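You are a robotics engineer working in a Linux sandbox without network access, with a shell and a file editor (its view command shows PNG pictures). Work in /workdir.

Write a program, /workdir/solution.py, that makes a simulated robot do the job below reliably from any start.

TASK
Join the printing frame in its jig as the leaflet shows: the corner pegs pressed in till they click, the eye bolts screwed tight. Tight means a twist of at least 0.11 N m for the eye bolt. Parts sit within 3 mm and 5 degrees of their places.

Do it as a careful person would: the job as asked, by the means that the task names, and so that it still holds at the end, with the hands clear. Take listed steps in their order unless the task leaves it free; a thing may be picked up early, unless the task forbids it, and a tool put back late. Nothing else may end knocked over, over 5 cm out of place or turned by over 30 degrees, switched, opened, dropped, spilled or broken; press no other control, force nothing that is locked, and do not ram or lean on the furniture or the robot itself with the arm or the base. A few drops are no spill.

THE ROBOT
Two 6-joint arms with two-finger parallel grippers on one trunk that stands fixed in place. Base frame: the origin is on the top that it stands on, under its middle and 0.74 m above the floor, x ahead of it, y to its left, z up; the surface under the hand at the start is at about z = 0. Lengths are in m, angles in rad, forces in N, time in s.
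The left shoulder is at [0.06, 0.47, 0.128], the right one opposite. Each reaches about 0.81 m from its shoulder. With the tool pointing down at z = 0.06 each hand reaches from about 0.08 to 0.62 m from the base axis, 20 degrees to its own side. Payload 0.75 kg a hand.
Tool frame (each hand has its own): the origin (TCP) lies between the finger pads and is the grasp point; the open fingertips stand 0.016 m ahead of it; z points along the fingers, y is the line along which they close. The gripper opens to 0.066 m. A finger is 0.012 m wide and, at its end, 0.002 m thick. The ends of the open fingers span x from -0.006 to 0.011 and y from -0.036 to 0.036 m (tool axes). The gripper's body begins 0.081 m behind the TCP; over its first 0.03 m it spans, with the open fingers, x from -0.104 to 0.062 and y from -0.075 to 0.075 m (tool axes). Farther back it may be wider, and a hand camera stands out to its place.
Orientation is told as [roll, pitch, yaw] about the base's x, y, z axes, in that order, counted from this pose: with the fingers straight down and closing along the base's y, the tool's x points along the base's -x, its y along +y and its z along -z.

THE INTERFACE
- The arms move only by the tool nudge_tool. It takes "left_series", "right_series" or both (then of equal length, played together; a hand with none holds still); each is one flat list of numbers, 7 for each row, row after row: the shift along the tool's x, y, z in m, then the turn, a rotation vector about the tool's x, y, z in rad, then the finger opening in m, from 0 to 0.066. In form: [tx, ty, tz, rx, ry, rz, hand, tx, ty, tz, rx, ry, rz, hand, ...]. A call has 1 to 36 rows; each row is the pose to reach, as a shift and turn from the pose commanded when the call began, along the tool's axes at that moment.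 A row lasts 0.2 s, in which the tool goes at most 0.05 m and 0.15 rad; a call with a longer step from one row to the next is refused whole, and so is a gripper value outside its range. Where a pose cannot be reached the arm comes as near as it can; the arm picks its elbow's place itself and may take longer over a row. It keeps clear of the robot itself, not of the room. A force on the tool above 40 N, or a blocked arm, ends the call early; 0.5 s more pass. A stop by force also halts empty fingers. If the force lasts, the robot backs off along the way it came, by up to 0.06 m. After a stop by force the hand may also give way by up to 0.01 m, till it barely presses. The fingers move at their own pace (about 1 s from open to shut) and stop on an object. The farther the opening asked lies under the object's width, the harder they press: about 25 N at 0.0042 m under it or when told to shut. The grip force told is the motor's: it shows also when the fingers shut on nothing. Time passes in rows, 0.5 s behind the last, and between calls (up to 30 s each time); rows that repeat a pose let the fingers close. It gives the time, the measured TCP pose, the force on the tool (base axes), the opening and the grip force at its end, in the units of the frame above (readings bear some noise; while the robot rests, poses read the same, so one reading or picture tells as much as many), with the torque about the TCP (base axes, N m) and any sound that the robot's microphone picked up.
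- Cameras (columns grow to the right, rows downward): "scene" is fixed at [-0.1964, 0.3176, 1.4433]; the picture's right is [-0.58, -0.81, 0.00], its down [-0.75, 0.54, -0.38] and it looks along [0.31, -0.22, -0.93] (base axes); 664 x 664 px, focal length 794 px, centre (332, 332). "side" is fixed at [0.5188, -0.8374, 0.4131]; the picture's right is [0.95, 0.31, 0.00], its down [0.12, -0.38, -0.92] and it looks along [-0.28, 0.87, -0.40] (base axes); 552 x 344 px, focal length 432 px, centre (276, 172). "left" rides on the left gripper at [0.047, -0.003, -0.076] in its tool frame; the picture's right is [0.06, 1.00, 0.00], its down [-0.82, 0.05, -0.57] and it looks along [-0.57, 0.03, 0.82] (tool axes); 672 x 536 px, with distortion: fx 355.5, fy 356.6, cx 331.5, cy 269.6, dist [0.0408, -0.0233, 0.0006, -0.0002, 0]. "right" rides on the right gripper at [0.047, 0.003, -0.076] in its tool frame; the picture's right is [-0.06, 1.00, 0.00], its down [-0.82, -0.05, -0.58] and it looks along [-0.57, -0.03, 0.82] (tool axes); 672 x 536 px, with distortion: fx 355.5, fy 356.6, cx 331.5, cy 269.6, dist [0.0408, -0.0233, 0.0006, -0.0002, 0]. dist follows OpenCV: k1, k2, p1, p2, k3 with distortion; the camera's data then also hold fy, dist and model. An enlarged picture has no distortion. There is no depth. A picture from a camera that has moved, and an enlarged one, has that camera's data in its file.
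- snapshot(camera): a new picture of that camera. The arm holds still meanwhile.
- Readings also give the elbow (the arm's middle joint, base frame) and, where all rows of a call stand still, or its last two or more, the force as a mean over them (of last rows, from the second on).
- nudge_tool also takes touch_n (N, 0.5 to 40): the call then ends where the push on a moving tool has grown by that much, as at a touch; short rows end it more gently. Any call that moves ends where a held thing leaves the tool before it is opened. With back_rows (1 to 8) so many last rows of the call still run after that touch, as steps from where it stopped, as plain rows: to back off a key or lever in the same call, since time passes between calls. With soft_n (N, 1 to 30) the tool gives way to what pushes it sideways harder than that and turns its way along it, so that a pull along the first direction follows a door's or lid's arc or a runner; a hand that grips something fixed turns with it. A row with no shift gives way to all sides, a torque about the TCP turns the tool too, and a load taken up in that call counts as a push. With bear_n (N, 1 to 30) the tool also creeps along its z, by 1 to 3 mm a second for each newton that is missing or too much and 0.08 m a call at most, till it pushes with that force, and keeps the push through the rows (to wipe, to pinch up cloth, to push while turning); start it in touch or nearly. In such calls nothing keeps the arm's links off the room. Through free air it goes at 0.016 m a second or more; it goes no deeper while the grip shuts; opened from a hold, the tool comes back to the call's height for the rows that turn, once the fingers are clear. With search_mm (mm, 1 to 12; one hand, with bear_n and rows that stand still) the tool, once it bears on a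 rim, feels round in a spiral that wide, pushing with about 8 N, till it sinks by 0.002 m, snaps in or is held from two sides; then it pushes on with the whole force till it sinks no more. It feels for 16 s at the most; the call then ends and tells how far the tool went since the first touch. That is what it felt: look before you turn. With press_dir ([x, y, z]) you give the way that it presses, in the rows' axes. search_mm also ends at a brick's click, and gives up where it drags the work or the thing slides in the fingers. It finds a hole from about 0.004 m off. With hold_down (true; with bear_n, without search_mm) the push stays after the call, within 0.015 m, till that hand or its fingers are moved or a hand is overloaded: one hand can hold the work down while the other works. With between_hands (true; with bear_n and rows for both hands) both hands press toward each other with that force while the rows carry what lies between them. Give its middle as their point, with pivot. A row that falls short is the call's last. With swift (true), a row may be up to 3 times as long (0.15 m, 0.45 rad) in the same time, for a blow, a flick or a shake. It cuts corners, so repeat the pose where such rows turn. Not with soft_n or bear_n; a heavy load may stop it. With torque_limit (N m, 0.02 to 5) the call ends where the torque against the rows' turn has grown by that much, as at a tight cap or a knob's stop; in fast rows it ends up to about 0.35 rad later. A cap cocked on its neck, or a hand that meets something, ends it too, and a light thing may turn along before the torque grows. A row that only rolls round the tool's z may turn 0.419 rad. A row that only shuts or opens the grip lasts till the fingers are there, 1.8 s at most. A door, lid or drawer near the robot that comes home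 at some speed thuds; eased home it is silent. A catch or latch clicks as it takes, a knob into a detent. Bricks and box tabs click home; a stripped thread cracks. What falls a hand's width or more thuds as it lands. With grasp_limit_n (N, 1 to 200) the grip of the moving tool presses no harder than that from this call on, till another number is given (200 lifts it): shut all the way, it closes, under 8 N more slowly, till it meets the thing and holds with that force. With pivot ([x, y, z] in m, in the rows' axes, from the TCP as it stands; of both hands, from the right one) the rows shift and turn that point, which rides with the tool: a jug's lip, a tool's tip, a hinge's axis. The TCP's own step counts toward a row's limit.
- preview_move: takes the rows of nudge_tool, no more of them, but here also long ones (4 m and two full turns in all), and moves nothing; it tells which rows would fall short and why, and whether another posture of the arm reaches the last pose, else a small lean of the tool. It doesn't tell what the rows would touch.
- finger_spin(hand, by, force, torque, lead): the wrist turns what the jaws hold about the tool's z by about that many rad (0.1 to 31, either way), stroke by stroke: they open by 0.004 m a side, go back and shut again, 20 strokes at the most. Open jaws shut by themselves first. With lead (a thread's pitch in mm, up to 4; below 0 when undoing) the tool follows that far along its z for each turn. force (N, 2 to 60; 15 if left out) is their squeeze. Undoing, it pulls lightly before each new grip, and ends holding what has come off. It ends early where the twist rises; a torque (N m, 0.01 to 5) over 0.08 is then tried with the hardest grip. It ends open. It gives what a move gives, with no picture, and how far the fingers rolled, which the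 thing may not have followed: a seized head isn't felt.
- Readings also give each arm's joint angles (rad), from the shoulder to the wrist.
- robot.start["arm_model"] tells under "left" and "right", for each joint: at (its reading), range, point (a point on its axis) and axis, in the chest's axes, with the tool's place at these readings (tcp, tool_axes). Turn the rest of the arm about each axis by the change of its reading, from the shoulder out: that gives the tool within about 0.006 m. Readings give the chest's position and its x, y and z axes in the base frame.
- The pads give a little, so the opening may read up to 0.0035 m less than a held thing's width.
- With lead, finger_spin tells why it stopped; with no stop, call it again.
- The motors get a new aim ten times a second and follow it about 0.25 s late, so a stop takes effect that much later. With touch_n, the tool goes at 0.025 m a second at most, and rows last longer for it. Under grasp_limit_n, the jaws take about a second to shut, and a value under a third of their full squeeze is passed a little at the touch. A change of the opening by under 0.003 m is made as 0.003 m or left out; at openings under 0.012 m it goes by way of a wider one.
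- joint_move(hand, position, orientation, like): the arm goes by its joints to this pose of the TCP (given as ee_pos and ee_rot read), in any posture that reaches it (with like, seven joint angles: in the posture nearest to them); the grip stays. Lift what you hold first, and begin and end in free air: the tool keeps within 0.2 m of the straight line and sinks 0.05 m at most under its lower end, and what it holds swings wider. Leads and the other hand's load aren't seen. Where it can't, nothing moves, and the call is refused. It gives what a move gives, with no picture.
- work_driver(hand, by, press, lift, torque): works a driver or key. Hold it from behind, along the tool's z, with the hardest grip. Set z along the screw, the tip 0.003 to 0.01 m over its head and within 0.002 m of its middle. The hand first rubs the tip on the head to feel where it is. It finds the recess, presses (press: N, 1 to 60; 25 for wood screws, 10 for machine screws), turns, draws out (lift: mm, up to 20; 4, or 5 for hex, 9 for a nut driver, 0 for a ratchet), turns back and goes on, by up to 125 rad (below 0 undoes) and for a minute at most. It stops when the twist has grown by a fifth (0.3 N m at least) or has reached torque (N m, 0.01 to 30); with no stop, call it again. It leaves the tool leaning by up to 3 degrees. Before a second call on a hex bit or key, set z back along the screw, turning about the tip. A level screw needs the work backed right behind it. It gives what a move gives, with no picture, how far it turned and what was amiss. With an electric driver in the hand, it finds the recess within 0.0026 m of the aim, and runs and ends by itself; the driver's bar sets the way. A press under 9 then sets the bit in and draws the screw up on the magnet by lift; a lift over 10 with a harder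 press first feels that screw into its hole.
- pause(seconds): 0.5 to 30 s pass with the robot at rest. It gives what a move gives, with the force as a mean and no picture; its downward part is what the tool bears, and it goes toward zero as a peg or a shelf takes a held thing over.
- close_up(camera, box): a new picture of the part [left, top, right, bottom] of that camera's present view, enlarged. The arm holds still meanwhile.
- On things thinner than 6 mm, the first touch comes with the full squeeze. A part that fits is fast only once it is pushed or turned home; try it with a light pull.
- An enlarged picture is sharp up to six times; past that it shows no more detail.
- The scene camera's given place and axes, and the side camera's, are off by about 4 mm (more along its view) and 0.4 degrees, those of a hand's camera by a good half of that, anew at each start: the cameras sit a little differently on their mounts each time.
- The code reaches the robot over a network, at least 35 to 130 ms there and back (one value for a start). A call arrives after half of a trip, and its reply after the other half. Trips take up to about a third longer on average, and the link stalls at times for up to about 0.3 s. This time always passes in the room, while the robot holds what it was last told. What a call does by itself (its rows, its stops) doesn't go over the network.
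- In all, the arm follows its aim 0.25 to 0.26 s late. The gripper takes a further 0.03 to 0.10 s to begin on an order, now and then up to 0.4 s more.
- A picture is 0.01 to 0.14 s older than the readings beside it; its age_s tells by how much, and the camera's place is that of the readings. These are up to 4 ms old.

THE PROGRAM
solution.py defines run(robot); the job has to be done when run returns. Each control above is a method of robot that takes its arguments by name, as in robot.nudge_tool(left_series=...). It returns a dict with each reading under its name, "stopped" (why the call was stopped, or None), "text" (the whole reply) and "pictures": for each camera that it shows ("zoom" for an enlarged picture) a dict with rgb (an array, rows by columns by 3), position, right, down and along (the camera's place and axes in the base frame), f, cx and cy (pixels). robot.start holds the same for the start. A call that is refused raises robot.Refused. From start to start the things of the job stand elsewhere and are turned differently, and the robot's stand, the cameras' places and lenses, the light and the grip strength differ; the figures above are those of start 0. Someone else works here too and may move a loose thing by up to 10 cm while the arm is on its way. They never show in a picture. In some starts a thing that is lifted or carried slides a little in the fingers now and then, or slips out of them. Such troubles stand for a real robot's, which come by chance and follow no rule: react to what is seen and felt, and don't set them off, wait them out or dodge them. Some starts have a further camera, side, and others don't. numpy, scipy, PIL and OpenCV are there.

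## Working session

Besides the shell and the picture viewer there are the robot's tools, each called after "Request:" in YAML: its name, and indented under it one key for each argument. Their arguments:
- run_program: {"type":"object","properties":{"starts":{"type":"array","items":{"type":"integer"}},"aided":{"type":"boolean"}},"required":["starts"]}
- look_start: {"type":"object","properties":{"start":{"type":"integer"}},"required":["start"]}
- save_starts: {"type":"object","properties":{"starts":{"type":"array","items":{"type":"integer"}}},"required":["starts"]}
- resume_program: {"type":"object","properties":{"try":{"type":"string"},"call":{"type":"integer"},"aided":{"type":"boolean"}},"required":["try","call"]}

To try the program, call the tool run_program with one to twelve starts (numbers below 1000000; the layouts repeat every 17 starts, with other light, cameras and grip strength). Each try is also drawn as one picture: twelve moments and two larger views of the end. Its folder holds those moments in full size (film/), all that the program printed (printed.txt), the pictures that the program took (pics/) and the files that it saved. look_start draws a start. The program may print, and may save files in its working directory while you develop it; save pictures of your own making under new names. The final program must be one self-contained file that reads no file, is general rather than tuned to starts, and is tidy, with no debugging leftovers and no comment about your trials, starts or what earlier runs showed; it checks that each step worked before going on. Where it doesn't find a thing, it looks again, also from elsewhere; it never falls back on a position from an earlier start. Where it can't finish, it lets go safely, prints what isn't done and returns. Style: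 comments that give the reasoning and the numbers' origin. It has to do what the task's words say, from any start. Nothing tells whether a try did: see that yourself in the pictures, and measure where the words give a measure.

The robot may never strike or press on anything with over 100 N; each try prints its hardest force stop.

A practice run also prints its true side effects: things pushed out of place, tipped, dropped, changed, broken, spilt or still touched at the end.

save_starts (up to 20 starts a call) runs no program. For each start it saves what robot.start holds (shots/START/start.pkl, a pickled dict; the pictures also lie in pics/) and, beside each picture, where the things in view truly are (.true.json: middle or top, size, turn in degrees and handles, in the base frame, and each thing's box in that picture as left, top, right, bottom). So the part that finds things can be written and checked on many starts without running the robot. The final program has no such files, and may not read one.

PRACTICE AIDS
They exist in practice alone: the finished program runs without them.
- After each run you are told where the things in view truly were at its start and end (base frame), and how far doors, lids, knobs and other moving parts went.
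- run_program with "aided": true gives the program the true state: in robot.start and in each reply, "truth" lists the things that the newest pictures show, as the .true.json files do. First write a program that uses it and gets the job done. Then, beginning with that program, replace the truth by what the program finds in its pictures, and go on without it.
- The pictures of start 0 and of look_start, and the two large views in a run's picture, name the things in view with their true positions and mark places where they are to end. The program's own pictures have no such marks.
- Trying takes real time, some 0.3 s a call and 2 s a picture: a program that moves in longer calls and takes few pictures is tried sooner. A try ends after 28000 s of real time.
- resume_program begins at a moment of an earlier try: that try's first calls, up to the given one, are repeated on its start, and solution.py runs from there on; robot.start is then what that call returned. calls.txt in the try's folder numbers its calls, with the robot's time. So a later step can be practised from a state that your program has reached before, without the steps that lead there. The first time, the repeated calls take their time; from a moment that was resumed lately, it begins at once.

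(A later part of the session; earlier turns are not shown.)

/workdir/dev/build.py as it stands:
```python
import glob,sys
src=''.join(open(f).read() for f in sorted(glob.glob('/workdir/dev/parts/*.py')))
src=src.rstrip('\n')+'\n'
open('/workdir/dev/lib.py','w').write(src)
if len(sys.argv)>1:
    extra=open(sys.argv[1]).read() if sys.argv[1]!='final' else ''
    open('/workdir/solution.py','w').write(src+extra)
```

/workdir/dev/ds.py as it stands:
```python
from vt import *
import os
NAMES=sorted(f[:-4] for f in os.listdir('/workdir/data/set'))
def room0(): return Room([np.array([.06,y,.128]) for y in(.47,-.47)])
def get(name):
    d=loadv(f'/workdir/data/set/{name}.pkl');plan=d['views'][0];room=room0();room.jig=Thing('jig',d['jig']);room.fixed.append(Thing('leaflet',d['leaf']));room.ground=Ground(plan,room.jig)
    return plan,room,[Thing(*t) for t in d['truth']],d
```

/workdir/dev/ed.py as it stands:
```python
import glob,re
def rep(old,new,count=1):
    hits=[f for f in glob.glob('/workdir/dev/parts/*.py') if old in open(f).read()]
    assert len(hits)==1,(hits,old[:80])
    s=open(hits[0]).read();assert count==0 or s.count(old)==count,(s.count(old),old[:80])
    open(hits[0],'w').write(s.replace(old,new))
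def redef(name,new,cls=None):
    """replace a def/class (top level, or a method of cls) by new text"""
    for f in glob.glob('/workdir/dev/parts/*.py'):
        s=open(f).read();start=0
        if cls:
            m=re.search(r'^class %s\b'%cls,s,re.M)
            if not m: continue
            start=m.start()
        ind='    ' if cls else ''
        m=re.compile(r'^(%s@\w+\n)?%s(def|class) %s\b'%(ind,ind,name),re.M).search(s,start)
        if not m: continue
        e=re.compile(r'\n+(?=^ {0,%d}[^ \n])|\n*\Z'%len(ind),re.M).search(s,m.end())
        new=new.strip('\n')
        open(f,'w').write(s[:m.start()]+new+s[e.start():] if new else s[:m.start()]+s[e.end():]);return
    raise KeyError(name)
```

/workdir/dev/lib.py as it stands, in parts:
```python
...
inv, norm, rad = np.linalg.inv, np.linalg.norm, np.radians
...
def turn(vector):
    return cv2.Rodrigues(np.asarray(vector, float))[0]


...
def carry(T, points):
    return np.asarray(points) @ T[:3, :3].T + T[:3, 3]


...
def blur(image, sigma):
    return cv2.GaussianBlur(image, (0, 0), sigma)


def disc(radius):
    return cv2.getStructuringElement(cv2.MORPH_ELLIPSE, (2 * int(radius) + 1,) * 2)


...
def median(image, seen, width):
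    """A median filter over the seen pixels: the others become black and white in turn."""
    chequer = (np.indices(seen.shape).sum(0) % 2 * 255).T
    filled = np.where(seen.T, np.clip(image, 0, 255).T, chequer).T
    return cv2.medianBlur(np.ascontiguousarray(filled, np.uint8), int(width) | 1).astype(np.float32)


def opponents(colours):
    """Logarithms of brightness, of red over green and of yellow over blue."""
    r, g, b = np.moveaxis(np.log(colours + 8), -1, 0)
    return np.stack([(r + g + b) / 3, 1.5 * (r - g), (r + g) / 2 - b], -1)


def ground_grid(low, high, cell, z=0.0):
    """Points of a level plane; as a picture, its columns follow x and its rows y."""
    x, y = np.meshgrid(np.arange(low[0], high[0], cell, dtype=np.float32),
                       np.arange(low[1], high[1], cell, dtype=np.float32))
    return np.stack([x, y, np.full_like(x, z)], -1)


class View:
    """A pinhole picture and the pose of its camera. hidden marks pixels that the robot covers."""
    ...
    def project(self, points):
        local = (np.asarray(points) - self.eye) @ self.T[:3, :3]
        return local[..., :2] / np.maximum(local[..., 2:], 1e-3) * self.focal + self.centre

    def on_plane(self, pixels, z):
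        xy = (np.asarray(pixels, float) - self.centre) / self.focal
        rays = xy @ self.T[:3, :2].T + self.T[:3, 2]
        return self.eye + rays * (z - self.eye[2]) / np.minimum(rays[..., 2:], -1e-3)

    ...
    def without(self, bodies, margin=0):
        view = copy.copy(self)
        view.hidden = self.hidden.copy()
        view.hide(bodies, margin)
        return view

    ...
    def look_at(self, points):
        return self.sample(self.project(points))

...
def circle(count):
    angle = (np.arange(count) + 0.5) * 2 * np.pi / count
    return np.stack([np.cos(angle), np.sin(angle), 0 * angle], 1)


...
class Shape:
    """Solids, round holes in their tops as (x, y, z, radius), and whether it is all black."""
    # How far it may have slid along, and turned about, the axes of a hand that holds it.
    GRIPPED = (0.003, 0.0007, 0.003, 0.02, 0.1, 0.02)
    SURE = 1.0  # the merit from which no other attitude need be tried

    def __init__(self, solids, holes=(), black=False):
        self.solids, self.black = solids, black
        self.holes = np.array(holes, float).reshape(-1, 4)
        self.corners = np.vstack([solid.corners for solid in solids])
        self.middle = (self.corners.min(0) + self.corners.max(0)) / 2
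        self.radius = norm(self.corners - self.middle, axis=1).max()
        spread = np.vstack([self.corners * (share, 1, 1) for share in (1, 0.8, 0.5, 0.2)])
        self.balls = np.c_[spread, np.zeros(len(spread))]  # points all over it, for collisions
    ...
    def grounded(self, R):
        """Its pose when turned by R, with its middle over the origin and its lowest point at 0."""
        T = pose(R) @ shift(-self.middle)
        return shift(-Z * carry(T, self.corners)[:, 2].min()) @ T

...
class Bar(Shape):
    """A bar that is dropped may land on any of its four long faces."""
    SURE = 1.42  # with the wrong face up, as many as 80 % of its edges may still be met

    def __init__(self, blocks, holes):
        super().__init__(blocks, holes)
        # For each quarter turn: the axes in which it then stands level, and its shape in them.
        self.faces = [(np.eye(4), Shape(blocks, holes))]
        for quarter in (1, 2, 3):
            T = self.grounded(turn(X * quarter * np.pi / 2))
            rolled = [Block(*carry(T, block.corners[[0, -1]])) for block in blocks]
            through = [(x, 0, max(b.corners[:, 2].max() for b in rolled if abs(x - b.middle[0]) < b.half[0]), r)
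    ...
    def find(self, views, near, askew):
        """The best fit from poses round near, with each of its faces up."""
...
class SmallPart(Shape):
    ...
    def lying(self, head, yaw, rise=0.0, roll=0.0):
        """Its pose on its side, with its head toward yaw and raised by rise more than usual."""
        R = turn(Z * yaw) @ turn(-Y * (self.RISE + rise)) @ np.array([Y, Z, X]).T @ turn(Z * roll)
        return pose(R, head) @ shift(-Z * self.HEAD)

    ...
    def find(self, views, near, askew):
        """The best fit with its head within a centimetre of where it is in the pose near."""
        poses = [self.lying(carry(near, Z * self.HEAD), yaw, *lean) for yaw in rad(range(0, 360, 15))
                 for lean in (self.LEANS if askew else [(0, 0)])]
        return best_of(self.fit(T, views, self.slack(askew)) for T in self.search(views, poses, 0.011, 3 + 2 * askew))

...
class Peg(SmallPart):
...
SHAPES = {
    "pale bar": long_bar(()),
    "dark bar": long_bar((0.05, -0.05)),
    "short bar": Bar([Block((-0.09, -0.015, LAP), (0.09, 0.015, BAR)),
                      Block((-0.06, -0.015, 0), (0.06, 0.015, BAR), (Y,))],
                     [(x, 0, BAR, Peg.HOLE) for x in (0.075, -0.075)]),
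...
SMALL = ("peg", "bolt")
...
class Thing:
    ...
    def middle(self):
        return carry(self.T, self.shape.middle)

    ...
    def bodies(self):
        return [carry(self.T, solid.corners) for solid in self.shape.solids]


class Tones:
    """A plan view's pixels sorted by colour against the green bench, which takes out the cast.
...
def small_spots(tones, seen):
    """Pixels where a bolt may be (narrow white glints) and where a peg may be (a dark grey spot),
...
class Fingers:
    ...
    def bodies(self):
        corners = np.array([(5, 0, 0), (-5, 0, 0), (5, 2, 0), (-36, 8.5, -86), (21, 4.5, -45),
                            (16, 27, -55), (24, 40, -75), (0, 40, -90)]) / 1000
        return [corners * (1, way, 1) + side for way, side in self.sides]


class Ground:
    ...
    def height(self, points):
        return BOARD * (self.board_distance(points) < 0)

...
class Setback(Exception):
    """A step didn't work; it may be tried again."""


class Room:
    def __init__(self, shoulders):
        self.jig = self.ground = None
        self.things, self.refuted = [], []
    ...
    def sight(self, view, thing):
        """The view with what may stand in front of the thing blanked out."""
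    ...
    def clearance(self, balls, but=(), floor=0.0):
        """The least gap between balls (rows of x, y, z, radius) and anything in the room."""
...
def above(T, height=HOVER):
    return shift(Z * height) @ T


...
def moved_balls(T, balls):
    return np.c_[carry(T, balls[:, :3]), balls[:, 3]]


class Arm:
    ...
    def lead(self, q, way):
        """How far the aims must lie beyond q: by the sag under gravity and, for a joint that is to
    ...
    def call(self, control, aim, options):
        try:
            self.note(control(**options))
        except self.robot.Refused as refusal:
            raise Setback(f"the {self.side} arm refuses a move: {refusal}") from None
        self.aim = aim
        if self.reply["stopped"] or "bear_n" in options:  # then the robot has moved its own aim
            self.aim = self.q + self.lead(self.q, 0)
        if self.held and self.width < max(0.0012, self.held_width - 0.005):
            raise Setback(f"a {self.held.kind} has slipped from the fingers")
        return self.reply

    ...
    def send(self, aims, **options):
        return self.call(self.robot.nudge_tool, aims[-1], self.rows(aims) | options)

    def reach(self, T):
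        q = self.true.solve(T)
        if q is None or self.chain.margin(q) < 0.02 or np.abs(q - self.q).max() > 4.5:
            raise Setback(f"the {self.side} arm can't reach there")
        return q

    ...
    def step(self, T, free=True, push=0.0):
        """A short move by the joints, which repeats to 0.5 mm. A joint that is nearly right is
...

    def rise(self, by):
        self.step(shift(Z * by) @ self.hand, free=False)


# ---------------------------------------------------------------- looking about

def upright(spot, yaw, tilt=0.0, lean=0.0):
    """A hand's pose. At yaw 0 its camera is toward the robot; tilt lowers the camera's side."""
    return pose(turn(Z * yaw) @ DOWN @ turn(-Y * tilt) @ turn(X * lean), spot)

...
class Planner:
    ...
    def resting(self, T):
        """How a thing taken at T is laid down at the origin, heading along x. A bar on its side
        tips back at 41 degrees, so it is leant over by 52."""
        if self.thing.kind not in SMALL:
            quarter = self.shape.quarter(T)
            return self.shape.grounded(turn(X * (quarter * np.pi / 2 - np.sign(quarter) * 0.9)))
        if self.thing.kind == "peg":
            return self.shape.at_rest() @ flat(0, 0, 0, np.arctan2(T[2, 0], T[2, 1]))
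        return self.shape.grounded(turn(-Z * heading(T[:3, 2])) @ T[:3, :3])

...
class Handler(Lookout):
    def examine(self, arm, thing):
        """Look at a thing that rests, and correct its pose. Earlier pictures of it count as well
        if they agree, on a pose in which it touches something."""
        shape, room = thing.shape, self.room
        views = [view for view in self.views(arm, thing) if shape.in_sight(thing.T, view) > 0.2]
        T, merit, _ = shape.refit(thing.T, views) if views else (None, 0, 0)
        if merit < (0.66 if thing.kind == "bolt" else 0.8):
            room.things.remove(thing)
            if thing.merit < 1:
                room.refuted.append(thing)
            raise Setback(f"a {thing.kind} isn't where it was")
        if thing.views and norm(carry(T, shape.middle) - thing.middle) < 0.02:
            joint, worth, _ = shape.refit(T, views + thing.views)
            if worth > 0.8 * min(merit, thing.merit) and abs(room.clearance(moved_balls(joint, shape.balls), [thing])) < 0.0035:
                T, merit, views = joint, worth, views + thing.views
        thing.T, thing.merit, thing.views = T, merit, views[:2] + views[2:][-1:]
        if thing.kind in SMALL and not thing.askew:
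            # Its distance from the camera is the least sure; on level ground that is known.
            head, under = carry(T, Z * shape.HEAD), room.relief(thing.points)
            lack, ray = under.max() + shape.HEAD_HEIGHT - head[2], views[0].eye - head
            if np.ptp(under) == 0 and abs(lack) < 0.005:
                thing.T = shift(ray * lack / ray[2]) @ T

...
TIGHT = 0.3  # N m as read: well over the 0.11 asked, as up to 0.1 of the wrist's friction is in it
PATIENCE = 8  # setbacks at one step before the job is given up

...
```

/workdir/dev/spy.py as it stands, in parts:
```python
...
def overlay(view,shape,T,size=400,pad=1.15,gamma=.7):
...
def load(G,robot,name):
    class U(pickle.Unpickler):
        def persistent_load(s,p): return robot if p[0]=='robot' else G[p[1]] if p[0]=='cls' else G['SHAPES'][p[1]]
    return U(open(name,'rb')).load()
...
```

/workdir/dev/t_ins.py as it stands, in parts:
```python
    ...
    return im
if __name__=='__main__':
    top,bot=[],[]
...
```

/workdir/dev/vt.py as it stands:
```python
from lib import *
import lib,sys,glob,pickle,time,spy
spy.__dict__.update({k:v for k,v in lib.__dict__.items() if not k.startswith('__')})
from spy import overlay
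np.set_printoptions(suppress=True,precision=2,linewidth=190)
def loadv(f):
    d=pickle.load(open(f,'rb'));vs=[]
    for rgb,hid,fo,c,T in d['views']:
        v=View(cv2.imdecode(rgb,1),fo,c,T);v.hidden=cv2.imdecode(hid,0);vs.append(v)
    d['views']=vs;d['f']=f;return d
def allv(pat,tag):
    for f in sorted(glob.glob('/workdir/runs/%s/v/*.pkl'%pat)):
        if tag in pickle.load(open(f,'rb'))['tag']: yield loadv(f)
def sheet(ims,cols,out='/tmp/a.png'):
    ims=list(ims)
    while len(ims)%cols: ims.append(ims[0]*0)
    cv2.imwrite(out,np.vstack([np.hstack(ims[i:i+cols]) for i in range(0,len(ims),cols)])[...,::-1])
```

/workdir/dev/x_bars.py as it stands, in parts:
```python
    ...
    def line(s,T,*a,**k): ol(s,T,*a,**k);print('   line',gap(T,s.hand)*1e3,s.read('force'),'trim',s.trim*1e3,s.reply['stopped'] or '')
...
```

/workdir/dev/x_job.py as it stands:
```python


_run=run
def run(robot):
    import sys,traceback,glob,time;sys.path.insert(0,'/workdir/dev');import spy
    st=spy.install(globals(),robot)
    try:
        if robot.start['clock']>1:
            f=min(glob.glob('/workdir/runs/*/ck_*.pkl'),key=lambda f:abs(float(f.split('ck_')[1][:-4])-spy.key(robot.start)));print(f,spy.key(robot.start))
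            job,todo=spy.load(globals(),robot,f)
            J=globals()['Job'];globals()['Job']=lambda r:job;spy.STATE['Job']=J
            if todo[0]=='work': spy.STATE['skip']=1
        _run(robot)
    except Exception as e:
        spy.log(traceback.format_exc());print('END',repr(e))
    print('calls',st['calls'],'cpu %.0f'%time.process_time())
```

View /tmp/a.png

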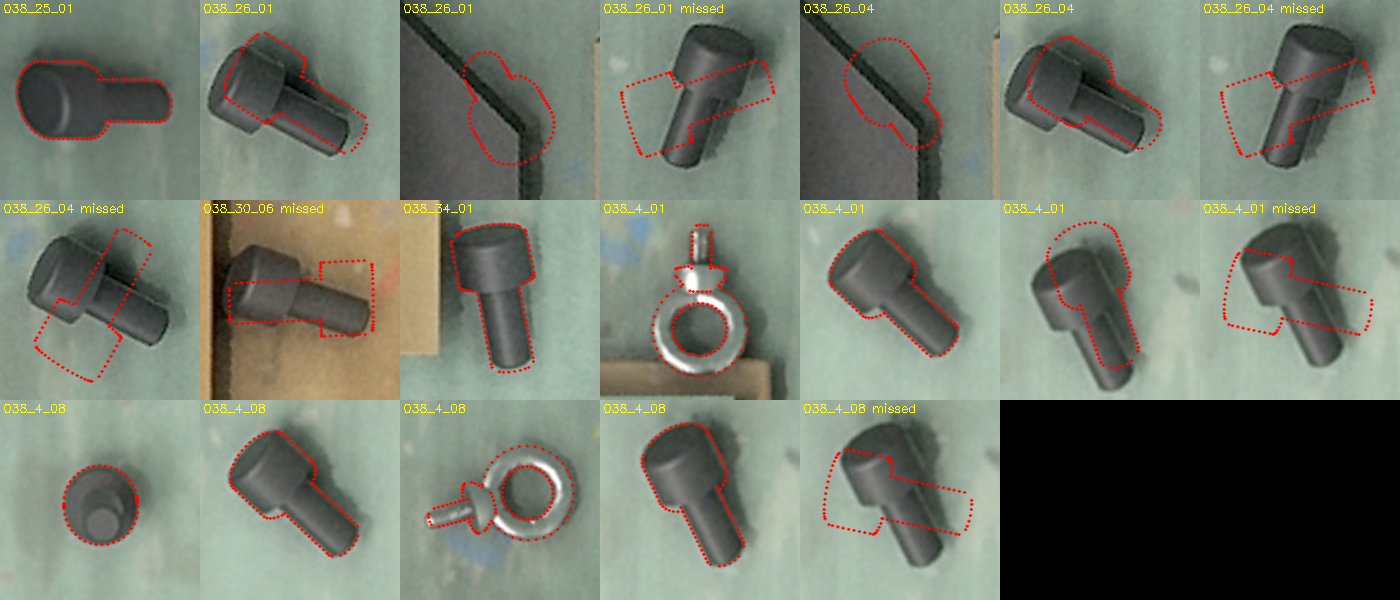

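```bash
cd /workdir/dev; cat > t_peg.py <<'EOF'
from ds import *
from multiprocessing import Pool
cv2.setNumThreads(1)
def crops(n):
    plan,room,truth,d=get(n);room.things=[t for t in truth if t.kind not in SMALL];out=[]
    tones=Tones(plan.without(room.bodies(things=room.fixed),1));px=small_spots(tones,tones.plan.hidden==0)['peg']
    for t in truth:
        if t.kind=='peg' and t.middle[2]<.028 and len(px):
            heads=plan.on_plane(px,room.ground.height(t.middle)+.01);k=norm(heads-t.middle,axis=1).argmin()
            near=Thing('peg',t.shape.lying(heads[k],0));v=room.sight(plan,near);c=np.maximum(v.project(t.middle).astype(int)-110,0)
            w=View(v.rgb[c[1]:c[1]+220,c[0]:c[0]+220].copy(),v.focal,v.centre-c,v.T);w.hidden=v.hidden[c[1]:c[1]+220,c[0]:c[0]+220].copy()
            out.append((n,w,near.T,t.middle,k))
    return out
def one(c):
    n,w,T0,m,k=c;sh=SHAPES['peg']
    if norm(carry(T0,Z*sh.HEAD)-m)>.03: return T0,0,99
    T,merit,_=sh.find([w],T0,False);return T,merit,norm(carry(T,sh.middle)-m)*1e3
if __name__=='__main__':
    if not os.path.exists('../data/pegcrops.pkl'): pickle.dump(sum(Pool(2).map(crops,NAMES),[]),open('../data/pegcrops.pkl','wb'))
    C=pickle.load(open('../data/pegcrops.pkl','rb'));R=Pool(2).map(one,C)
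    M=np.array([r[1:] for r in R]);print(len(M),'nospot',(M[:,1]==99).sum(),'off>3',(M[:,1]>3).sum(),'merit<1',(M[:,0]<1).sum(),'<.85',(M[:,0]<.85).sum(),'mean %.3f'%M[:,0].mean())
    sheet([cv2.putText(overlay(c[1],SHAPES['peg'],r[0],160,1.5),'%s %.2f %.0f'%(c[0],r[1],r[2]),(3,12),0,.4,(255,255,0)) for c,r in zip(C,R) if 3<r[2]<99][:32],8)
EOF
time ./py t_peg.py
```

```text
334 nospot 3 off>3 45 merit<1 72 <.85 59 mean 1.089
real	1m16.120s
user	2m14.717s
sys	0m11.321s
```

```bash
cd /workdir/dev; cat > e_tmp.py <<'EOF'
from ed import *
redef('pattern','''
    def pattern(self, cutout):
        """How like each pixel is to the blackest spot near the middle that is 9 mm wide or more.
        Shadows may be blacker, but they are narrower and differ in hue."""
        colours = cv2.morphologyEx(blur(cutout.rgb, 1), cv2.MORPH_CLOSE, disc(0.004 / cutout.cell))
        away = np.hypot(*(np.indices(cutout.seen.shape) - len(cutout.seen) // 2)) * cutout.cell
        paleness = colours.max(-1) + np.ptp(colours, axis=-1) + 999 * (~cutout.seen | (away > 0.012))
        black = colours.reshape(-1, 3)[paleness.argmin()]
        unlike = (opponents(cutout.rgb) - opponents(black)) / (0.8, 0.13, 0.2)
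        return np.exp(-(unlike ** 2).sum(-1, keepdims=True) ** 2) * cutout.seen[..., None]
''','Peg')
EOF
./py e_tmp.py; ./py build.py x_job.py; ./py t_peg.py
```

```text
334 nospot 3 off>3 20 merit<1 52 <.85 17 mean 1.124
```

View /tmp/a.png

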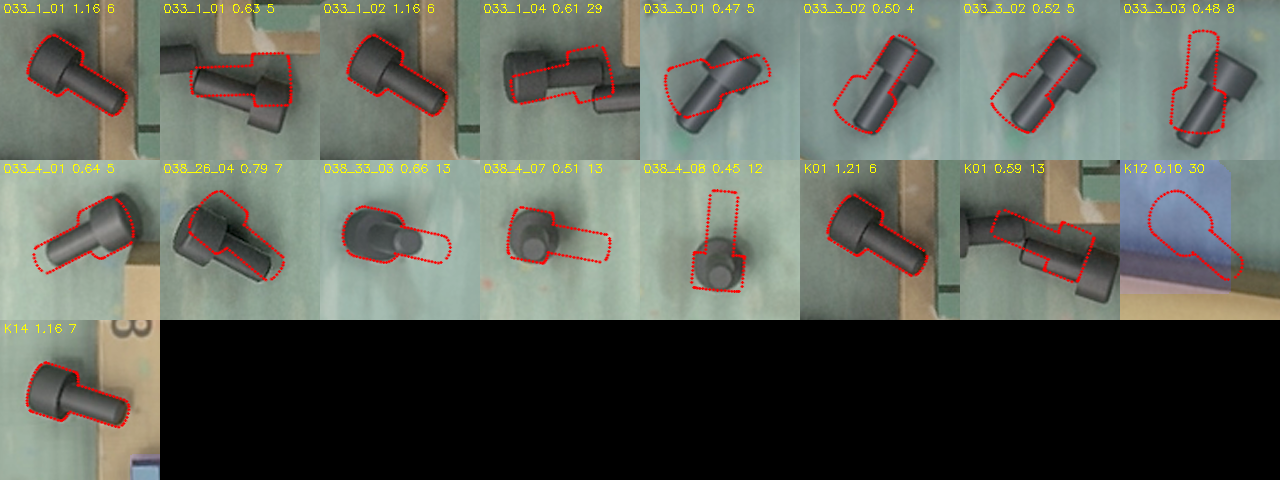

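```bash
cd /workdir/dev; cat > t_tmp.py <<'EOF'
from t_peg import *
C=pickle.load(open('../data/pegcrops.pkl','rb'))
def mk(mode,tol):
    def pattern(self,cutout):
        colours=cv2.morphologyEx(blur(cutout.rgb,1),cv2.MORPH_CLOSE,disc(0.004/cutout.cell))
        away=np.hypot(*(np.indices(cutout.seen.shape)-len(cutout.seen)//2))*cutout.cell
        p=colours.max(-1)+np.ptp(colours,axis=-1)+999*(~cutout.seen|(away>0.012))
        k=p.argmin()
        if mode==0: black=colours.reshape(-1,3)[k]
        if mode==1: black=blur(cutout.rgb,.002/cutout.cell).reshape(-1,3)[k]
        if mode==2: black=np.median(cutout.rgb.reshape(-1,3)[np.argsort(p,None)[:100]],0)
        unlike=(opponents(cutout.rgb)-opponents(black))/tol
        return np.exp(-(unlike**2).sum(-1,keepdims=True)**2)*cutout.seen[...,None]
    return pattern
for mode,tol in ((1,(.8,.13,.2)),(2,(.8,.13,.2)),(2,(.6,.13,.2)),(2,(.7,.17,.25))):
    Peg.pattern=mk(mode,tol);R=Pool(2).map(one,C);M=np.array([r[1:] for r in R]);print(mode,tol,'off>3',(M[:,1]>3).sum(),'merit<1',(M[:,0]<1).sum(),'<.85',(M[:,0]<.85).sum(),'mean %.3f'%M[:,0].mean(),flush=True)
EOF
time ./py t_tmp.py
```

```text
1 (0.8, 0.13, 0.2) off>3 111 merit<1 136 <.85 111 mean 0.948
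2 (0.8, 0.13, 0.2) off>3 37 merit<1 68 <.85 49 mean 1.094
2 (0.6, 0.13, 0.2) off>3 30 merit<1 62 <.85 43 mean 1.106
2 (0.7, 0.17, 0.25) off>3 30 merit<1 62 <.85 45 mean 1.105
real	1m42.628s
user	3m19.151s
sys	0m0.440s
```

```bash
cd /workdir/dev; cat > t_tmp.py <<'EOF'
from t_peg import *
C=pickle.load(open('../data/pegcrops.pkl','rb'))
def mk(mode,k,tol):
    def pattern(self,cutout):
        colours=cv2.morphologyEx(blur(cutout.rgb,1),cv2.MORPH_CLOSE,disc(0.004/cutout.cell)) if mode==0 else blur(cutout.rgb,.002/cutout.cell)
        away=np.hypot(*(np.indices(cutout.seen.shape)-len(cutout.seen)//2))*cutout.cell
        o=opponents(colours)
        p=o[...,0]+k*norm(o[...,1:],axis=-1)+999*(~cutout.seen|(away>0.012))
        unlike=(opponents(cutout.rgb)-o.reshape(-1,3)[p.argmin()])/tol
        return np.exp(-(unlike**2).sum(-1,keepdims=True)**2)*cutout.seen[...,None]
    return pattern
for a in ((0,4,(.8,.13,.2)),(1,4,(.8,.13,.2)),(1,7,(.8,.13,.2)),(0,4,(.65,.13,.2)),(1,4,(.65,.13,.2))):
    Peg.pattern=mk(*a);R=Pool(2).map(one,C);M=np.array([r[1:] for r in R]);print(a,'off>3',(M[:,1]>3).sum(),'merit<1',(M[:,0]<1).sum(),'<.85',(M[:,0]<.85).sum(),'mean %.3f'%M[:,0].mean(),flush=True)
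EOF
time ./py t_tmp.py
```

```text
(0, 4, (0.8, 0.13, 0.2)) off>3 13 merit<1 44 <.85 9 mean 1.138
(1, 4, (0.8, 0.13, 0.2)) off>3 20 merit<1 51 <.85 16 mean 1.128
(1, 7, (0.8, 0.13, 0.2)) off>3 14 merit<1 47 <.85 12 mean 1.133
(0, 4, (0.65, 0.13, 0.2)) off>3 20 merit<1 51 <.85 16 mean 1.126
(1, 4, (0.65, 0.13, 0.2)) off>3 31 merit<1 62 <.85 26 mean 1.112
real	1m59.504s
user	3m51.160s
sys	0m0.479s
```

```bash
cd /workdir/dev; cat > e_tmp.py <<'EOF'
from ed import *
redef('pattern','''
    def pattern(self, cutout):
        """How like each pixel is to the darkest, greyest spot near the middle that is 9 mm wide.
        Shadows may be darker, but they are narrower and keep the ground's hue."""
        wide = cv2.morphologyEx(blur(cutout.rgb, 1), cv2.MORPH_CLOSE, disc(0.004 / cutout.cell))
        away = np.hypot(*(np.indices(cutout.seen.shape) - len(cutout.seen) // 2)) * cutout.cell
        colours, barred = opponents(wide).reshape(-1, 3), (~cutout.seen | (away > 0.012)).ravel()
        black = colours[(colours[:, 0] + 4 * norm(colours[:, 1:], axis=1) + 99 * barred).argmin()]
        unlike = (opponents(cutout.rgb) - black) / (0.8, 0.13, 0.2)
        return np.exp(-(unlike ** 2).sum(-1, keepdims=True) ** 2) * cutout.seen[..., None]
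''','Peg')
EOF
./py e_tmp.py; ./py build.py x_job.py; cat > t_tmp.py <<'EOF'
from ds import *
ims=[]
for n in [n for n in NAMES if n.endswith('_01')][:12]:
    plan=get(n)[0];g=ground_grid((-.05,-.7),(.25,.7),.002);im=plan.look_at(g)[0].astype('u1').copy()
    for x in (0,.1,.2): cv2.line(im,(int((x+.05)/.002),0),(int((x+.05)/.002),699),(255,255,0),1)
    for y in (-.47,0,.47): cv2.circle(im,(int((.06*(y!=0)+.05)/.002),int((y+.7)/.002)),60 if y else 32,(255,0,0),1)
    ims.append(cv2.putText(im,n,(3,12),0,.4,(255,255,0)))
sheet(ims,12)
EOF
./py t_tmp.py
```

```text
(no output)
```

View /tmp/a.png

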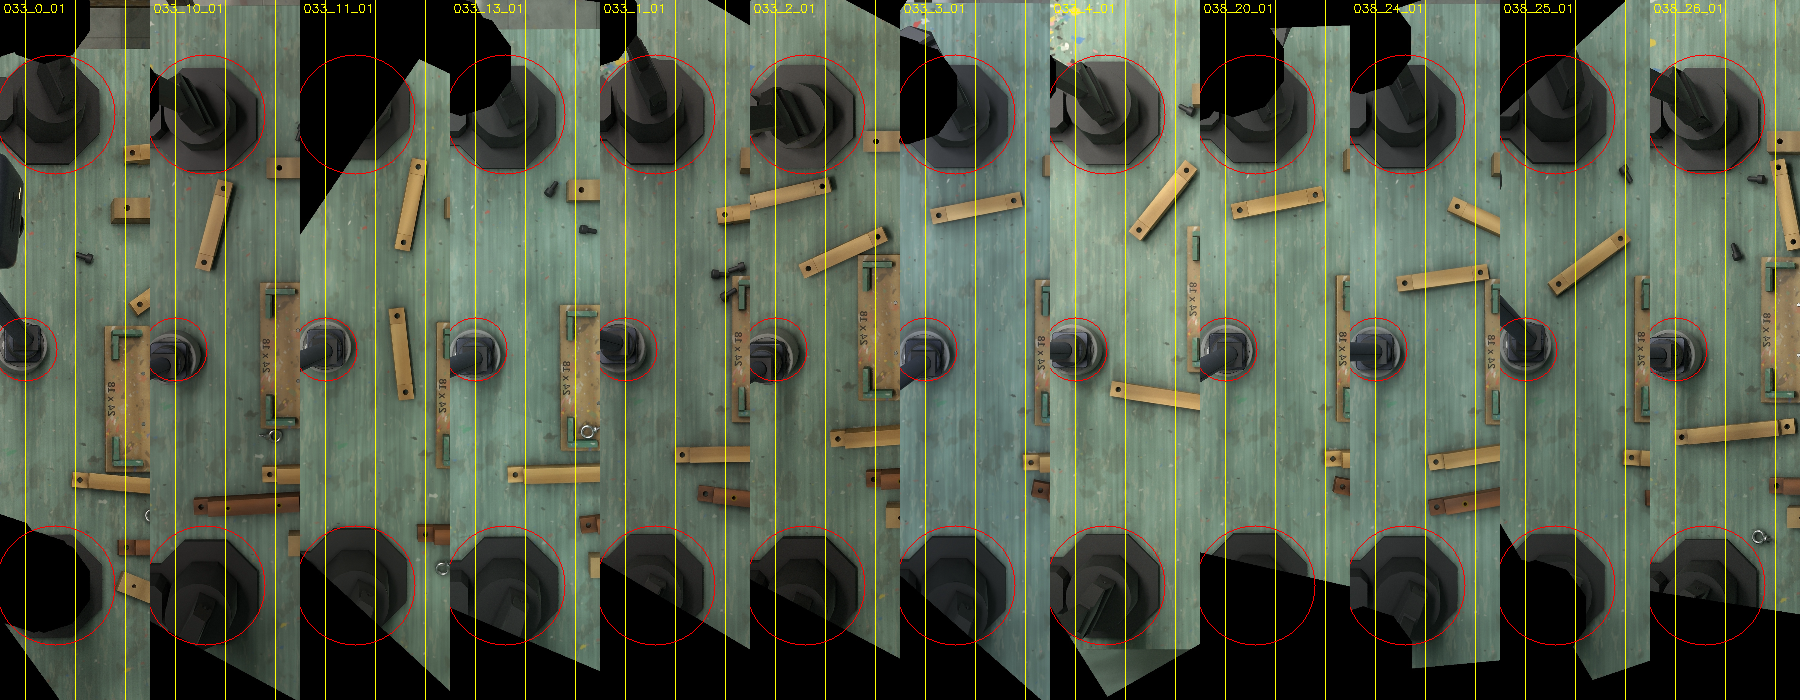

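```bash
cd /workdir/dev; cat > e_tmp.py <<'EOF'
from ed import *
rep('''    SURE = 1.0  # the merit from which no other attitude need be tried
''','''    # The merit below which a fit is false, and that from which no other attitude need be tried.
    LEAST, SURE = 0.68, 1.0
''')
rep('''    SURE = 1.42  # with the wrong face up, as many as 80 % of its edges may still be met
''','''    LEAST, SURE = 1.15, 1.42  # even with the wrong face up, 80 % of its edges may be met
''')
rep('''        if merit < (0.66 if thing.kind == "bolt" else 0.8):
''','''        if merit < shape.LEAST or merit < shape.LEAST + 0.4 and free(T) < -0.006:
''')
rep('''        shape, room = thing.shape, self.room
        views = [view''','''        shape, room = thing.shape, self.room

        def free(T):
            """The gap to what is nearest; a false fit often lies inside another thing."""
            return room.clearance(moved_balls(T, shape.balls), [thing, *room.fixed])

        views = [view''')
rep('''abs(room.clearance(moved_balls(joint, shape.balls), [thing])) < 0.0035''','''abs(free(joint)) < 0.0035''')
rep('''A bar on its side
        tips back at 41 degrees, so it is leant over by 52."""''','''A bar with the wrong
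        face up is leant over till it tips on: from its side at 0.72 rad, from its back at 0.95."""''')
rep('''            return self.shape.grounded(turn(X * (quarter * np.pi / 2 - np.sign(quarter) * 0.9)))
''','''            roll = quarter * np.pi / 2 - np.sign(quarter) * (0, 0.9, 1.04)[abs(quarter)]
            return above(self.shape.grounded(turn(X * roll)), 0.001 * abs(quarter))
''')
rep('PATIENCE = 8 ','PATIENCE = 12 ')
redef('rise','''
    def rise(self, by):
        """Joint moves are refused very near the robot itself; a row gets away from there."""
        T = above(self.hand, by)
        try:
            self.step(T, free=False)
        except Refusal:
            self.send([self.reach(T) + self.lead(self.q, 0)])
''','Arm')
rep('''            raise Setback(f"the {self.side} arm refuses a move: {refusal}") from None''','''            raise Refusal(f"the {self.side} arm refuses a move: {refusal}") from None''')
rep('''it may be tried again."""
''','''it may be tried again."""


class Refusal(Setback):
    """The robot has refused a call, and nothing has moved."""
''')
EOF
./py e_tmp.py; ./py build.py x_job.py; awk 'length>100{print FILENAME":"FNR": "$0}' parts/*.py | wc -l; cat parts/f_locate.py; ./py -m pyflakes lib.py; ./py -m black --version
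```

```text
93

# ---------------------------------------------------------------- where a hand really is
# From here on a hand's pose has its origin midway between the fingers' ends, and the room's
# frame is that of the plan view, which lies a centimetre or so off the robot's own.

TIP = shift((0.0025, 0, 0.0167))  # the fingers' ends in the tool frame, from their outline
OFF_AXIS = shift(X * TIP[0, 3])  # from the wrist's roll axis to the middle of the fingers' ends


class Fingers:
    """The two wedge-shaped fingers, as measured from their outline at several openings."""
    middle = np.array([0.0445, 0, -0.0927])  # fits turn about the camera's seat

    def __init__(self, opening):
        self.sides = [(way, Y * way * (opening / 2 - 0.0002)) for way in (1, -1)]

    def edges(self, eye):
        lines = np.array([[(3.5, 0, 0), (-3.5, 0, 0), Z],
                          [(-7.5, 0.7, -7), (-19.3, 4, -39.7), -X],
                          [(6.5, 5.3, -7.8), (13.8, 21.5, -44.3), Y + Z]]) / 1000
        rows = np.vstack([line_edge(a + side, b + side, unit(outward), norm(a - b) / 16)
                          for way, side in self.sides for a, b, outward in lines * (1, way, 1)])
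        return np.c_[rows, np.ones(len(rows))]

    def bodies(self):
        corners = np.array([(5, 0, 0), (-5, 0, 0), (5, 2, 0), (-36, 8.5, -86), (21, 4.5, -45),
                            (16, 27, -55), (24, 40, -75), (0, 40, -90)]) / 1000
        return [corners * (1, way, 1) + side for way, side in self.sides]


class Ground:
    """The bench and the jig's board as the scene camera saw them: a map to find a camera by."""

    def __init__(self, plan, jig):
        self.plan, self.jig = plan, jig

    def board_distance(self, points):
        local = carry(inv(self.jig.T), points)[..., :2]
        return (np.abs(local) - self.jig.shape.solids[0].half[:2]).max(-1)

    def height(self, points):
        return BOARD * (self.board_distance(points) < 0)

    def matches(self, view, cell, reach):
        """Rows of [a point of the ground, its pixel in the view, a 2 x 2 weight]."""
        height = view.eye[2]
        middle, half = (view.eye + view.T[:3, 2] * height)[:2], 0.08 + height
        grid = ground_grid(middle - half, middle + half, cell)
        outside = self.board_distance(grid)
        grid[outside < 0, 2] = BOARD
        usable = (np.abs(outside - 0.006) > 0.008) & (norm(grid - view.eye, axis=-1) < 4 * height)
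        patterns = []
        for source in (self.plan, view):
            colours, seen = source.softened(0.4 * cell * source.focal / source.eye[2]).look_at(grid)
            patterns.append(colours)
            usable &= seen
        rows = []
        for i, j, offset, weight in match_patches(*(grain(p, usable) for p in patterns), usable, reach):
            seen_at = grid[i, j] + np.r_[offset * cell, 0]
            rows.append(np.r_[grid[i, j], view.project(seen_at), weight.ravel() / cell])
        return np.reshape(rows, (-1, 9))

    def locate(self, view, slack):
        """Correct view.T, which may be off by slack (m at the ground). Gives the pose's
        information matrix, or None if too little of the ground was recognised."""
        start, fine = view.T, max(0.0007, view.eye[2] / 230)
        prior = np.r_[[slack] * 3, [slack / 0.2] * 3]
        passes = [(0.0016, int(slack / 0.0016) + 2)] * int(slack > 0.006) + [(fine, 8), (fine, 3)]
        for cell, reach in passes:
            rows = self.matches(view, cell, reach)
            if len(rows) < 10:
                break
            points, weight = rows[:, :3], rows[:, 5:].reshape(-1, 2, 2) / 0.12
            for width in np.geomspace(3 * reach, 1.5, 9):
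                seen = view.on_plane(rows[:, 3:5], points[:, 2:])
                ray = seen - view.eye
                slide = np.eye(3)[:2] - ray[:, :2, None] / ray[:, 2:, None] * Z
                J = weight @ np.concatenate([slide, np.cross(ray[:, None], slide)], 2)
                miss = (weight @ (points - seen)[:, :2, None])[..., 0]
                w = 0.25 / (1 + (miss ** 2).sum(1) / width ** 2) ** 2  # patches overlap fourfold
                information = np.einsum("n,nki,nkj", w, J, J)
                pull = np.einsum("n,nki,nk", w, J, miss) + gap(view.T, start) / prior ** 2
                view.T = nudged(view.T, np.linalg.solve(information + np.diag(prior ** -2), pull))
            if (norm(miss, axis=1) < 2.5).sum() < 8:
                break
        else:
            return information
        view.T = start
python3.13: No module named pyflakes
python3.13: No module named black
```

```bash
cd /workdir/dev; grep -c Refusal parts/*.py | tr '\n' ' '; cd parts; awk 'length>100{print substr(FILENAME,1,1) FNR": "$0}' *.py
```

```text
parts/a_head.py:0 parts/b_geom.py:0 parts/c_vision.py:0 parts/d_shapes.py:0 parts/e_find.py:0 parts/f_locate.py:0 parts/g_room.py:1 parts/h_arm.py:2 parts/i_look.py:0 parts/j_plan.py:0 parts/k_handle.py:0 parts/l_job.py:0 d73:             rows.append(np.c_[n * r + Z * z, np.cross(Z, n), n * faces[:, 0].sum() + Z * faces[:, 1].sum()])
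d77:                     n = turn(Z * (heading(eye) + way * np.arccos(grazing / aside / faces[0, 0])))[:, 0]
d190:             through = [(x, 0, max(b.corners[:, 2].max() for b in rolled if abs(x - b.middle[0]) < b.half[0]), r)
d211:             T = best_of(self.fit(nudged(centred, step) @ shift(-self.middle), views, slack) for step in steps)[0]
d292:         points, area, shank = carry(T, skin[:, :3]), skin[:, 3:] @ T[:3, :3].T, skin[:, 2] < self.SHANK
d312:         # Pixels for each metre of a shift. The last row keeps the height where one view leaves it open.
d321:             ranked.append((sum(score for _, score in peaks) / (1 + (discord / 5) ** 2), shift(solve @ offsets) @ T))
d326:         poses = [self.lying(carry(near, Z * self.HEAD), yaw, *lean) for yaw in rad(range(0, 360, 15))
d328:         return best_of(self.fit(T, views, self.slack(askew)) for T in self.search(views, poses, 0.011, 3 + 2 * askew))
d384:     LEANS = [(rise, roll) for rise in (-1.1, -0.7, -0.3, 0.1, 0.5) for roll in (-1, -0.5, 0, 0.5, 1, 1.6)]
d403:         fits = [self.fit(T, views, slack) for T in (start, *self.likenesses(super().refit(start, views)[0]))]
d404:         return best_of((T, (merit + self.fit_held(T, views, slack / 3)[1]) / 2, sighted) for T, merit, sighted in fits)
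d444:         return T, shared * abs(shared) / (expected * present + 1) / 0.42 * min(1, sighted / 0.75), sighted
d481:     return pixels + offset[:, None] * normal, normal, merit[i, k], seen[:, middle - 3:middle + 4].all(1)
d484: def fit_edges(shape, start, views, slack, reaches=(0.003, 0.002, 0.0012, 0.0008, 0.0008), first=(0, 0, 0)):
d493:     x = np.linalg.solve(basis[:3].T @ basis[:3] + 1e-6 * np.eye(basis.shape[1]), basis[:3].T @ first)
d535:                [(x, 0, LAP, Peg.HOLE) for x in (0.105, -0.105)] + [(x, 0, BAR, EyeBolt.HOLE) for x in inserts])
e70:         """How well a field of directions (times order) points outward in a ring round each pixel."""
e87:     grid, spots = ground_grid((-0.2, -0.9), (0.9, 0.9), cell, z), ground_grid((-0.2, -0.2), (0.2, 0.2), cell, z)
e88:     field = cv2.remap(blur(field.astype(np.float32), 2), plan.project(grid).astype(np.float32), None, cv2.INTER_LINEAR)
e92:         best = best_of([best, (flat(*(grid[v, u] - spots[0, 0]), yaw), value / (weights > 0).sum())])
e102:         return np.where((board < 0) & (shape.distance(points + 0.008 * Z) > 0), 1, -2 * (board < 0.009))
e166:     narrow, broad = ((light - median(light, seen, tones.pixels(width))) / 18 for width in (0.012, 0.05))
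f58:         for i, j, offset, weight in match_patches(*(grain(p, usable) for p in patterns), usable, reach):
g36:         bodies = [body for t in ([self.jig] + self.fixed + self.things if things is None else things)
g88:         inside = np.any([t.distance(columns) < 0 for t in [self.jig, *self.things, *also] if t.kind not in SMALL], 0)
g92:         """The level pose T of a bar, let down and tipped till its middle is as low as it can get."""
g110:         T, share = match_stencil(plan, field, 0.02, lambda p: (np.abs(p) < shape.corners.max(0) + (0, -0.001, 1)).all(-1))
g113:             for along, aside in itertools.product(np.arange(-3, 4) * 0.005, np.arange(-2, 3) * 0.004):
g136:                 if sum(t.kind == kind for t in sure) < wanted[kind] and all(t.distance(head) > 0.008 for t in sure):
g145:         self.adopt(find_wood(tones, self.ground.height, [kind for kind in self.lacking() if kind not in SMALL]))
g158:             return thing.merit - 0.2 * sum(t.kind == thing.kind and t.overlaps(thing) for t in self.refuted)
g161:             if self.lacking()[thing.kind] and worth(thing) > 0.5 and not any(map(thing.overlaps, self.things)):
h30:         self.chain.upper, self.chain.fore = chain.upper * (1 + errors[6]), chain.fore * (1 + errors[7])
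h46:                for d in (0, 0.006, 0.012, 0.019, 0.027, 0.04, 0.06) for y in (0.1 * d, 0.002 + 0.45 * d)
h74:         # The camera sits some millimetres off its told place; the fingers in its picture show where.
h83:         T = pose(Rotation.from_euler("xyz", self.read("ee_rot")).as_matrix() @ DOWN, self.read("ee_pos"))
h108:         links = np.vstack([np.linspace(joints[1], joints[2], 5)[3:], np.linspace(joints[2], joints[3], 6)])
h109:         return np.vstack([moved_balls(self.true.hand(q), hand_balls(round(max(self.opening, self.width) if opening is None else opening, 3))),
h137:         chains = [TrueChain(self.chain, self.true.errors + step) for step in np.eye(len(self.doubt)) * 1e-5]
h138:         return np.array([gap(self.hand @ self.mount, c.hand(self.q) @ self.mount) for c in chains]).T / 1e-5
h177:         return {f"{self.side}_series": np.ravel([(*T[:3, 3], *rotvec(T), self.opening) for T in steps]).tolist()}
h210:         way = np.sign(goal - self.q) * (np.abs(goal - self.q) > (0.0008, 0.0012, 0.0015, 0.002, 0.002, 0.002))
h214:             hand=self.side, position=tool[:3, 3].tolist(), like=np.insert(aim * self.chain.sign, 2, 0).tolist(),
h219:             self.trim += np.clip(goal - self.q, -0.008, 0.008) * np.array([0.3 * way ** 2, 0.07 * way])
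h244:         rows = np.r_[0, np.cumsum(np.max([norm(steps[:, :3], axis=1) / 0.036, norm(steps[:, 3:], axis=1) / 0.11,
h253:         return np.array([np.vstack([self.balls(q), moved_balls(self.true.hand(q) @ self.in_hand, load)])
h259:         ways = sorted(itertools.product((0.02, 0.06, 0.12, 0.2, 0.35), (0, 0.15, -0.15, 0.35, -0.35, 0.6)),
h287:         """The robot keeps a hand off its own stand by a margin of up to 4 cm, so there it is asked."""
h290:         if min((thing.distance(balls[:, :3]) - balls[:, 3]).min() for thing in self.room.stands) > 0.04:
i28:         """A part of the scene camera's view, enlarged, with the arms and that margin blanked out."""
i33:             view.hide([ball[:3] + circle(10) * (1.1 * ball[3] + margin) for ball in balls if ball[3]])
i70:         for arm, yaw, tilt in itertools.product(self.arms, rad(range(0, 360, 60)), (0, -0.35, -0.7)):
i103:         for spot in [*lost, *lost, *corners, *(t.middle for t in room.things if t.kind not in SMALL and not t.mounted)]:
i115:         for out, swing_by, yaw, tilt in ((0.36, 0, 0, 0), (0.3, 0.3, 1.4, -0.5), (0.45, 0.2, -0.6, 0.3)):
j39:             for along, depth, yaw, tilt in itertools.product((0, 0.02, -0.02, 0.04, -0.04), (0.015, 0.009),
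j40:                                                              (0, np.pi), (0, 0.25, -0.25, 0.5, -0.5)):
j44:         floor = max(carry(T, self.shape.corners)[:, 2].min(), self.room.ground.height(carry(T, self.shape.corners)).min())
j46:         for (along, askew, width, cost), yaw, tilt in itertools.product(self.shape.SITES, turns, self.shape.TILTS):
j76:             balls = np.vstack([hold.arm.balls(low, opening), hold.arm.balls(low, opening + spare - 0.002),
j98:                     yield hold._replace(cost=hold.cost + costs[k] + 0.5 * norm(gap(hold.grasp, grasp)[3:]),
j119:         if outside.min() < 0.015 and not (lane and outside.max() < 0.01 and self.thing.kind not in SMALL):
j131:         spots = np.array([flat(x, y, self.room.ground.height((x, y, 0)), 0) for x, y, _ in grid.reshape(-1, 3)])
j138:                 wrist = (spots @ (T @ hold.grasp @ (0, 0, -0.22, 1)))[:, :3] - hold.arm.chain.shoulder
j140:                 costs.append(np.where(excess < 0.06, hold.cost + tilt_of(T @ hold.grasp) ** 2 + 8 * excess, np.inf))
j145:             onward = [min((h.cost for h in self.takes(spot @ T, holds)), default=np.inf) for holds, T in legs[1:]]
j147:                 best = sorted(self.leaves([spot @ resting], legs[0][0]), key=lambda hold: hold.cost)[:1]
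j176:             cost = (100 * blocked(np.outer((0.2, 0.5, 1), way)) + 20 * blocked(way + circle(8) * 0.02)
j178:             for arm, yaw, tilt in itertools.product(self.arms, rad(range(0, 360, 30)), (0, 0.35, -0.35)):
j181:                 if strain < np.inf and room.clearance(np.vstack([arm.balls(arm.true.solve(H), 0) for H in path]),
k70:                 thing.T = pose(swing(before[:3, 2], thing.T[:3, 2]) @ before[:3, :3], thing.T[:3, 3])
k71:             if np.abs(gap(before @ hold.grasp, thing.T @ hold.grasp) / np.repeat([0.003, 0.15], 3)).max() < 1:
k108:         for tip, drop in itertools.product((0, 0.07, -0.07, 0.15, -0.15, 0.25, -0.25), (0, 0.004, 0.008)):
k109:             start = above(H, -drop) @ pose(turn(Y * tip * (1 + (thing.kind in SMALL)))) @ arm.in_hand
k122:         another of the goals may then suit better. Gives the hold as it is in the end, and the views."""
k128:             if between(arm.held.T[:3, 2], hold.goal[:3, 2]) < 0.08 and arm.ease(hold.goal @ hold.grasp) > -0.05:
k152:         # It may have slid down in the fingers instead, and a bolt that has bitten mustn't be pulled.
k154:         if arm.held.merit > 0.8 and norm(gap(goal, arm.held.T)[:5] * (1, 1, 1, 0.03, 0.03)) < 0.0035:
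k228:             T = min((upright((0, 0, 0), 0, tilt) @ arm.in_hand for tilt in np.linspace(-0.6, 0.5, 23)),
l19:         return T[2, 2] > 0.99 and any(norm(carry(T, ends[::way]) - carry(self.T, ends), axis=1).max() < 0.0028
l66:         holes = np.vstack([carry(bar.T, bar.shape.holes[:, :3]) for bar in self.room.things if bar.mounted])
l81:             if thing is not but and (bar.distance(points) < (0.03 if thing.kind in SMALL else 0.012)).any():
l83:                 goals = [T for other in self.places if other.kind == thing.kind for T in self.goals(other)]
l148:         T, merit, _ = best_of(head.fit(T, views, (0.001, 0.001, 0.003, 0.02, 0.02, 0.2)) for T in starts)
l161:         poses = [(arm, upright(top, yaw, tilt)) for arm in self.arms for yaw in rad(range(0, 360, 30))
l175:                         or arm.read("force")[2] > (15 if proud > 0.0095 else 35)):  # it stops at 40 N
l208:         path = [shift(-(outward + Z) * 0.003 * left) @ end @ pose(turn(X * left * np.clip(excess, -lean, lean)))
l218:         for bar, side, along, lean in itertools.product(bars, (1, -1), (0, 0.025, -0.025), (0.7, 0.85, 1.0)):
l219:             tip, outward = carry(bar.T, (along, side * (WIDTH / 2 + 0.0027), BAR - 0.008)), side * bar.T[:3, 1]
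l227:                     ways.append((min(ease, 0.4) - 0.3 * lean - norm(tip - arm.hand[:3, 3]) / 2, path, outward))
l274:             # A call's aim scatters with the turn in it, so the hand is centred anew twice on the way.
l277:                 rows = np.linspace(arm.aim, np.r_[arm.aim[:5], goal], 2 + int(abs(goal - arm.aim[5]) / 0.1))
l333:     print("The frame is joined." if job.places and not left else f"Not done: {', '.join(left) or 'all of it'}.")
```

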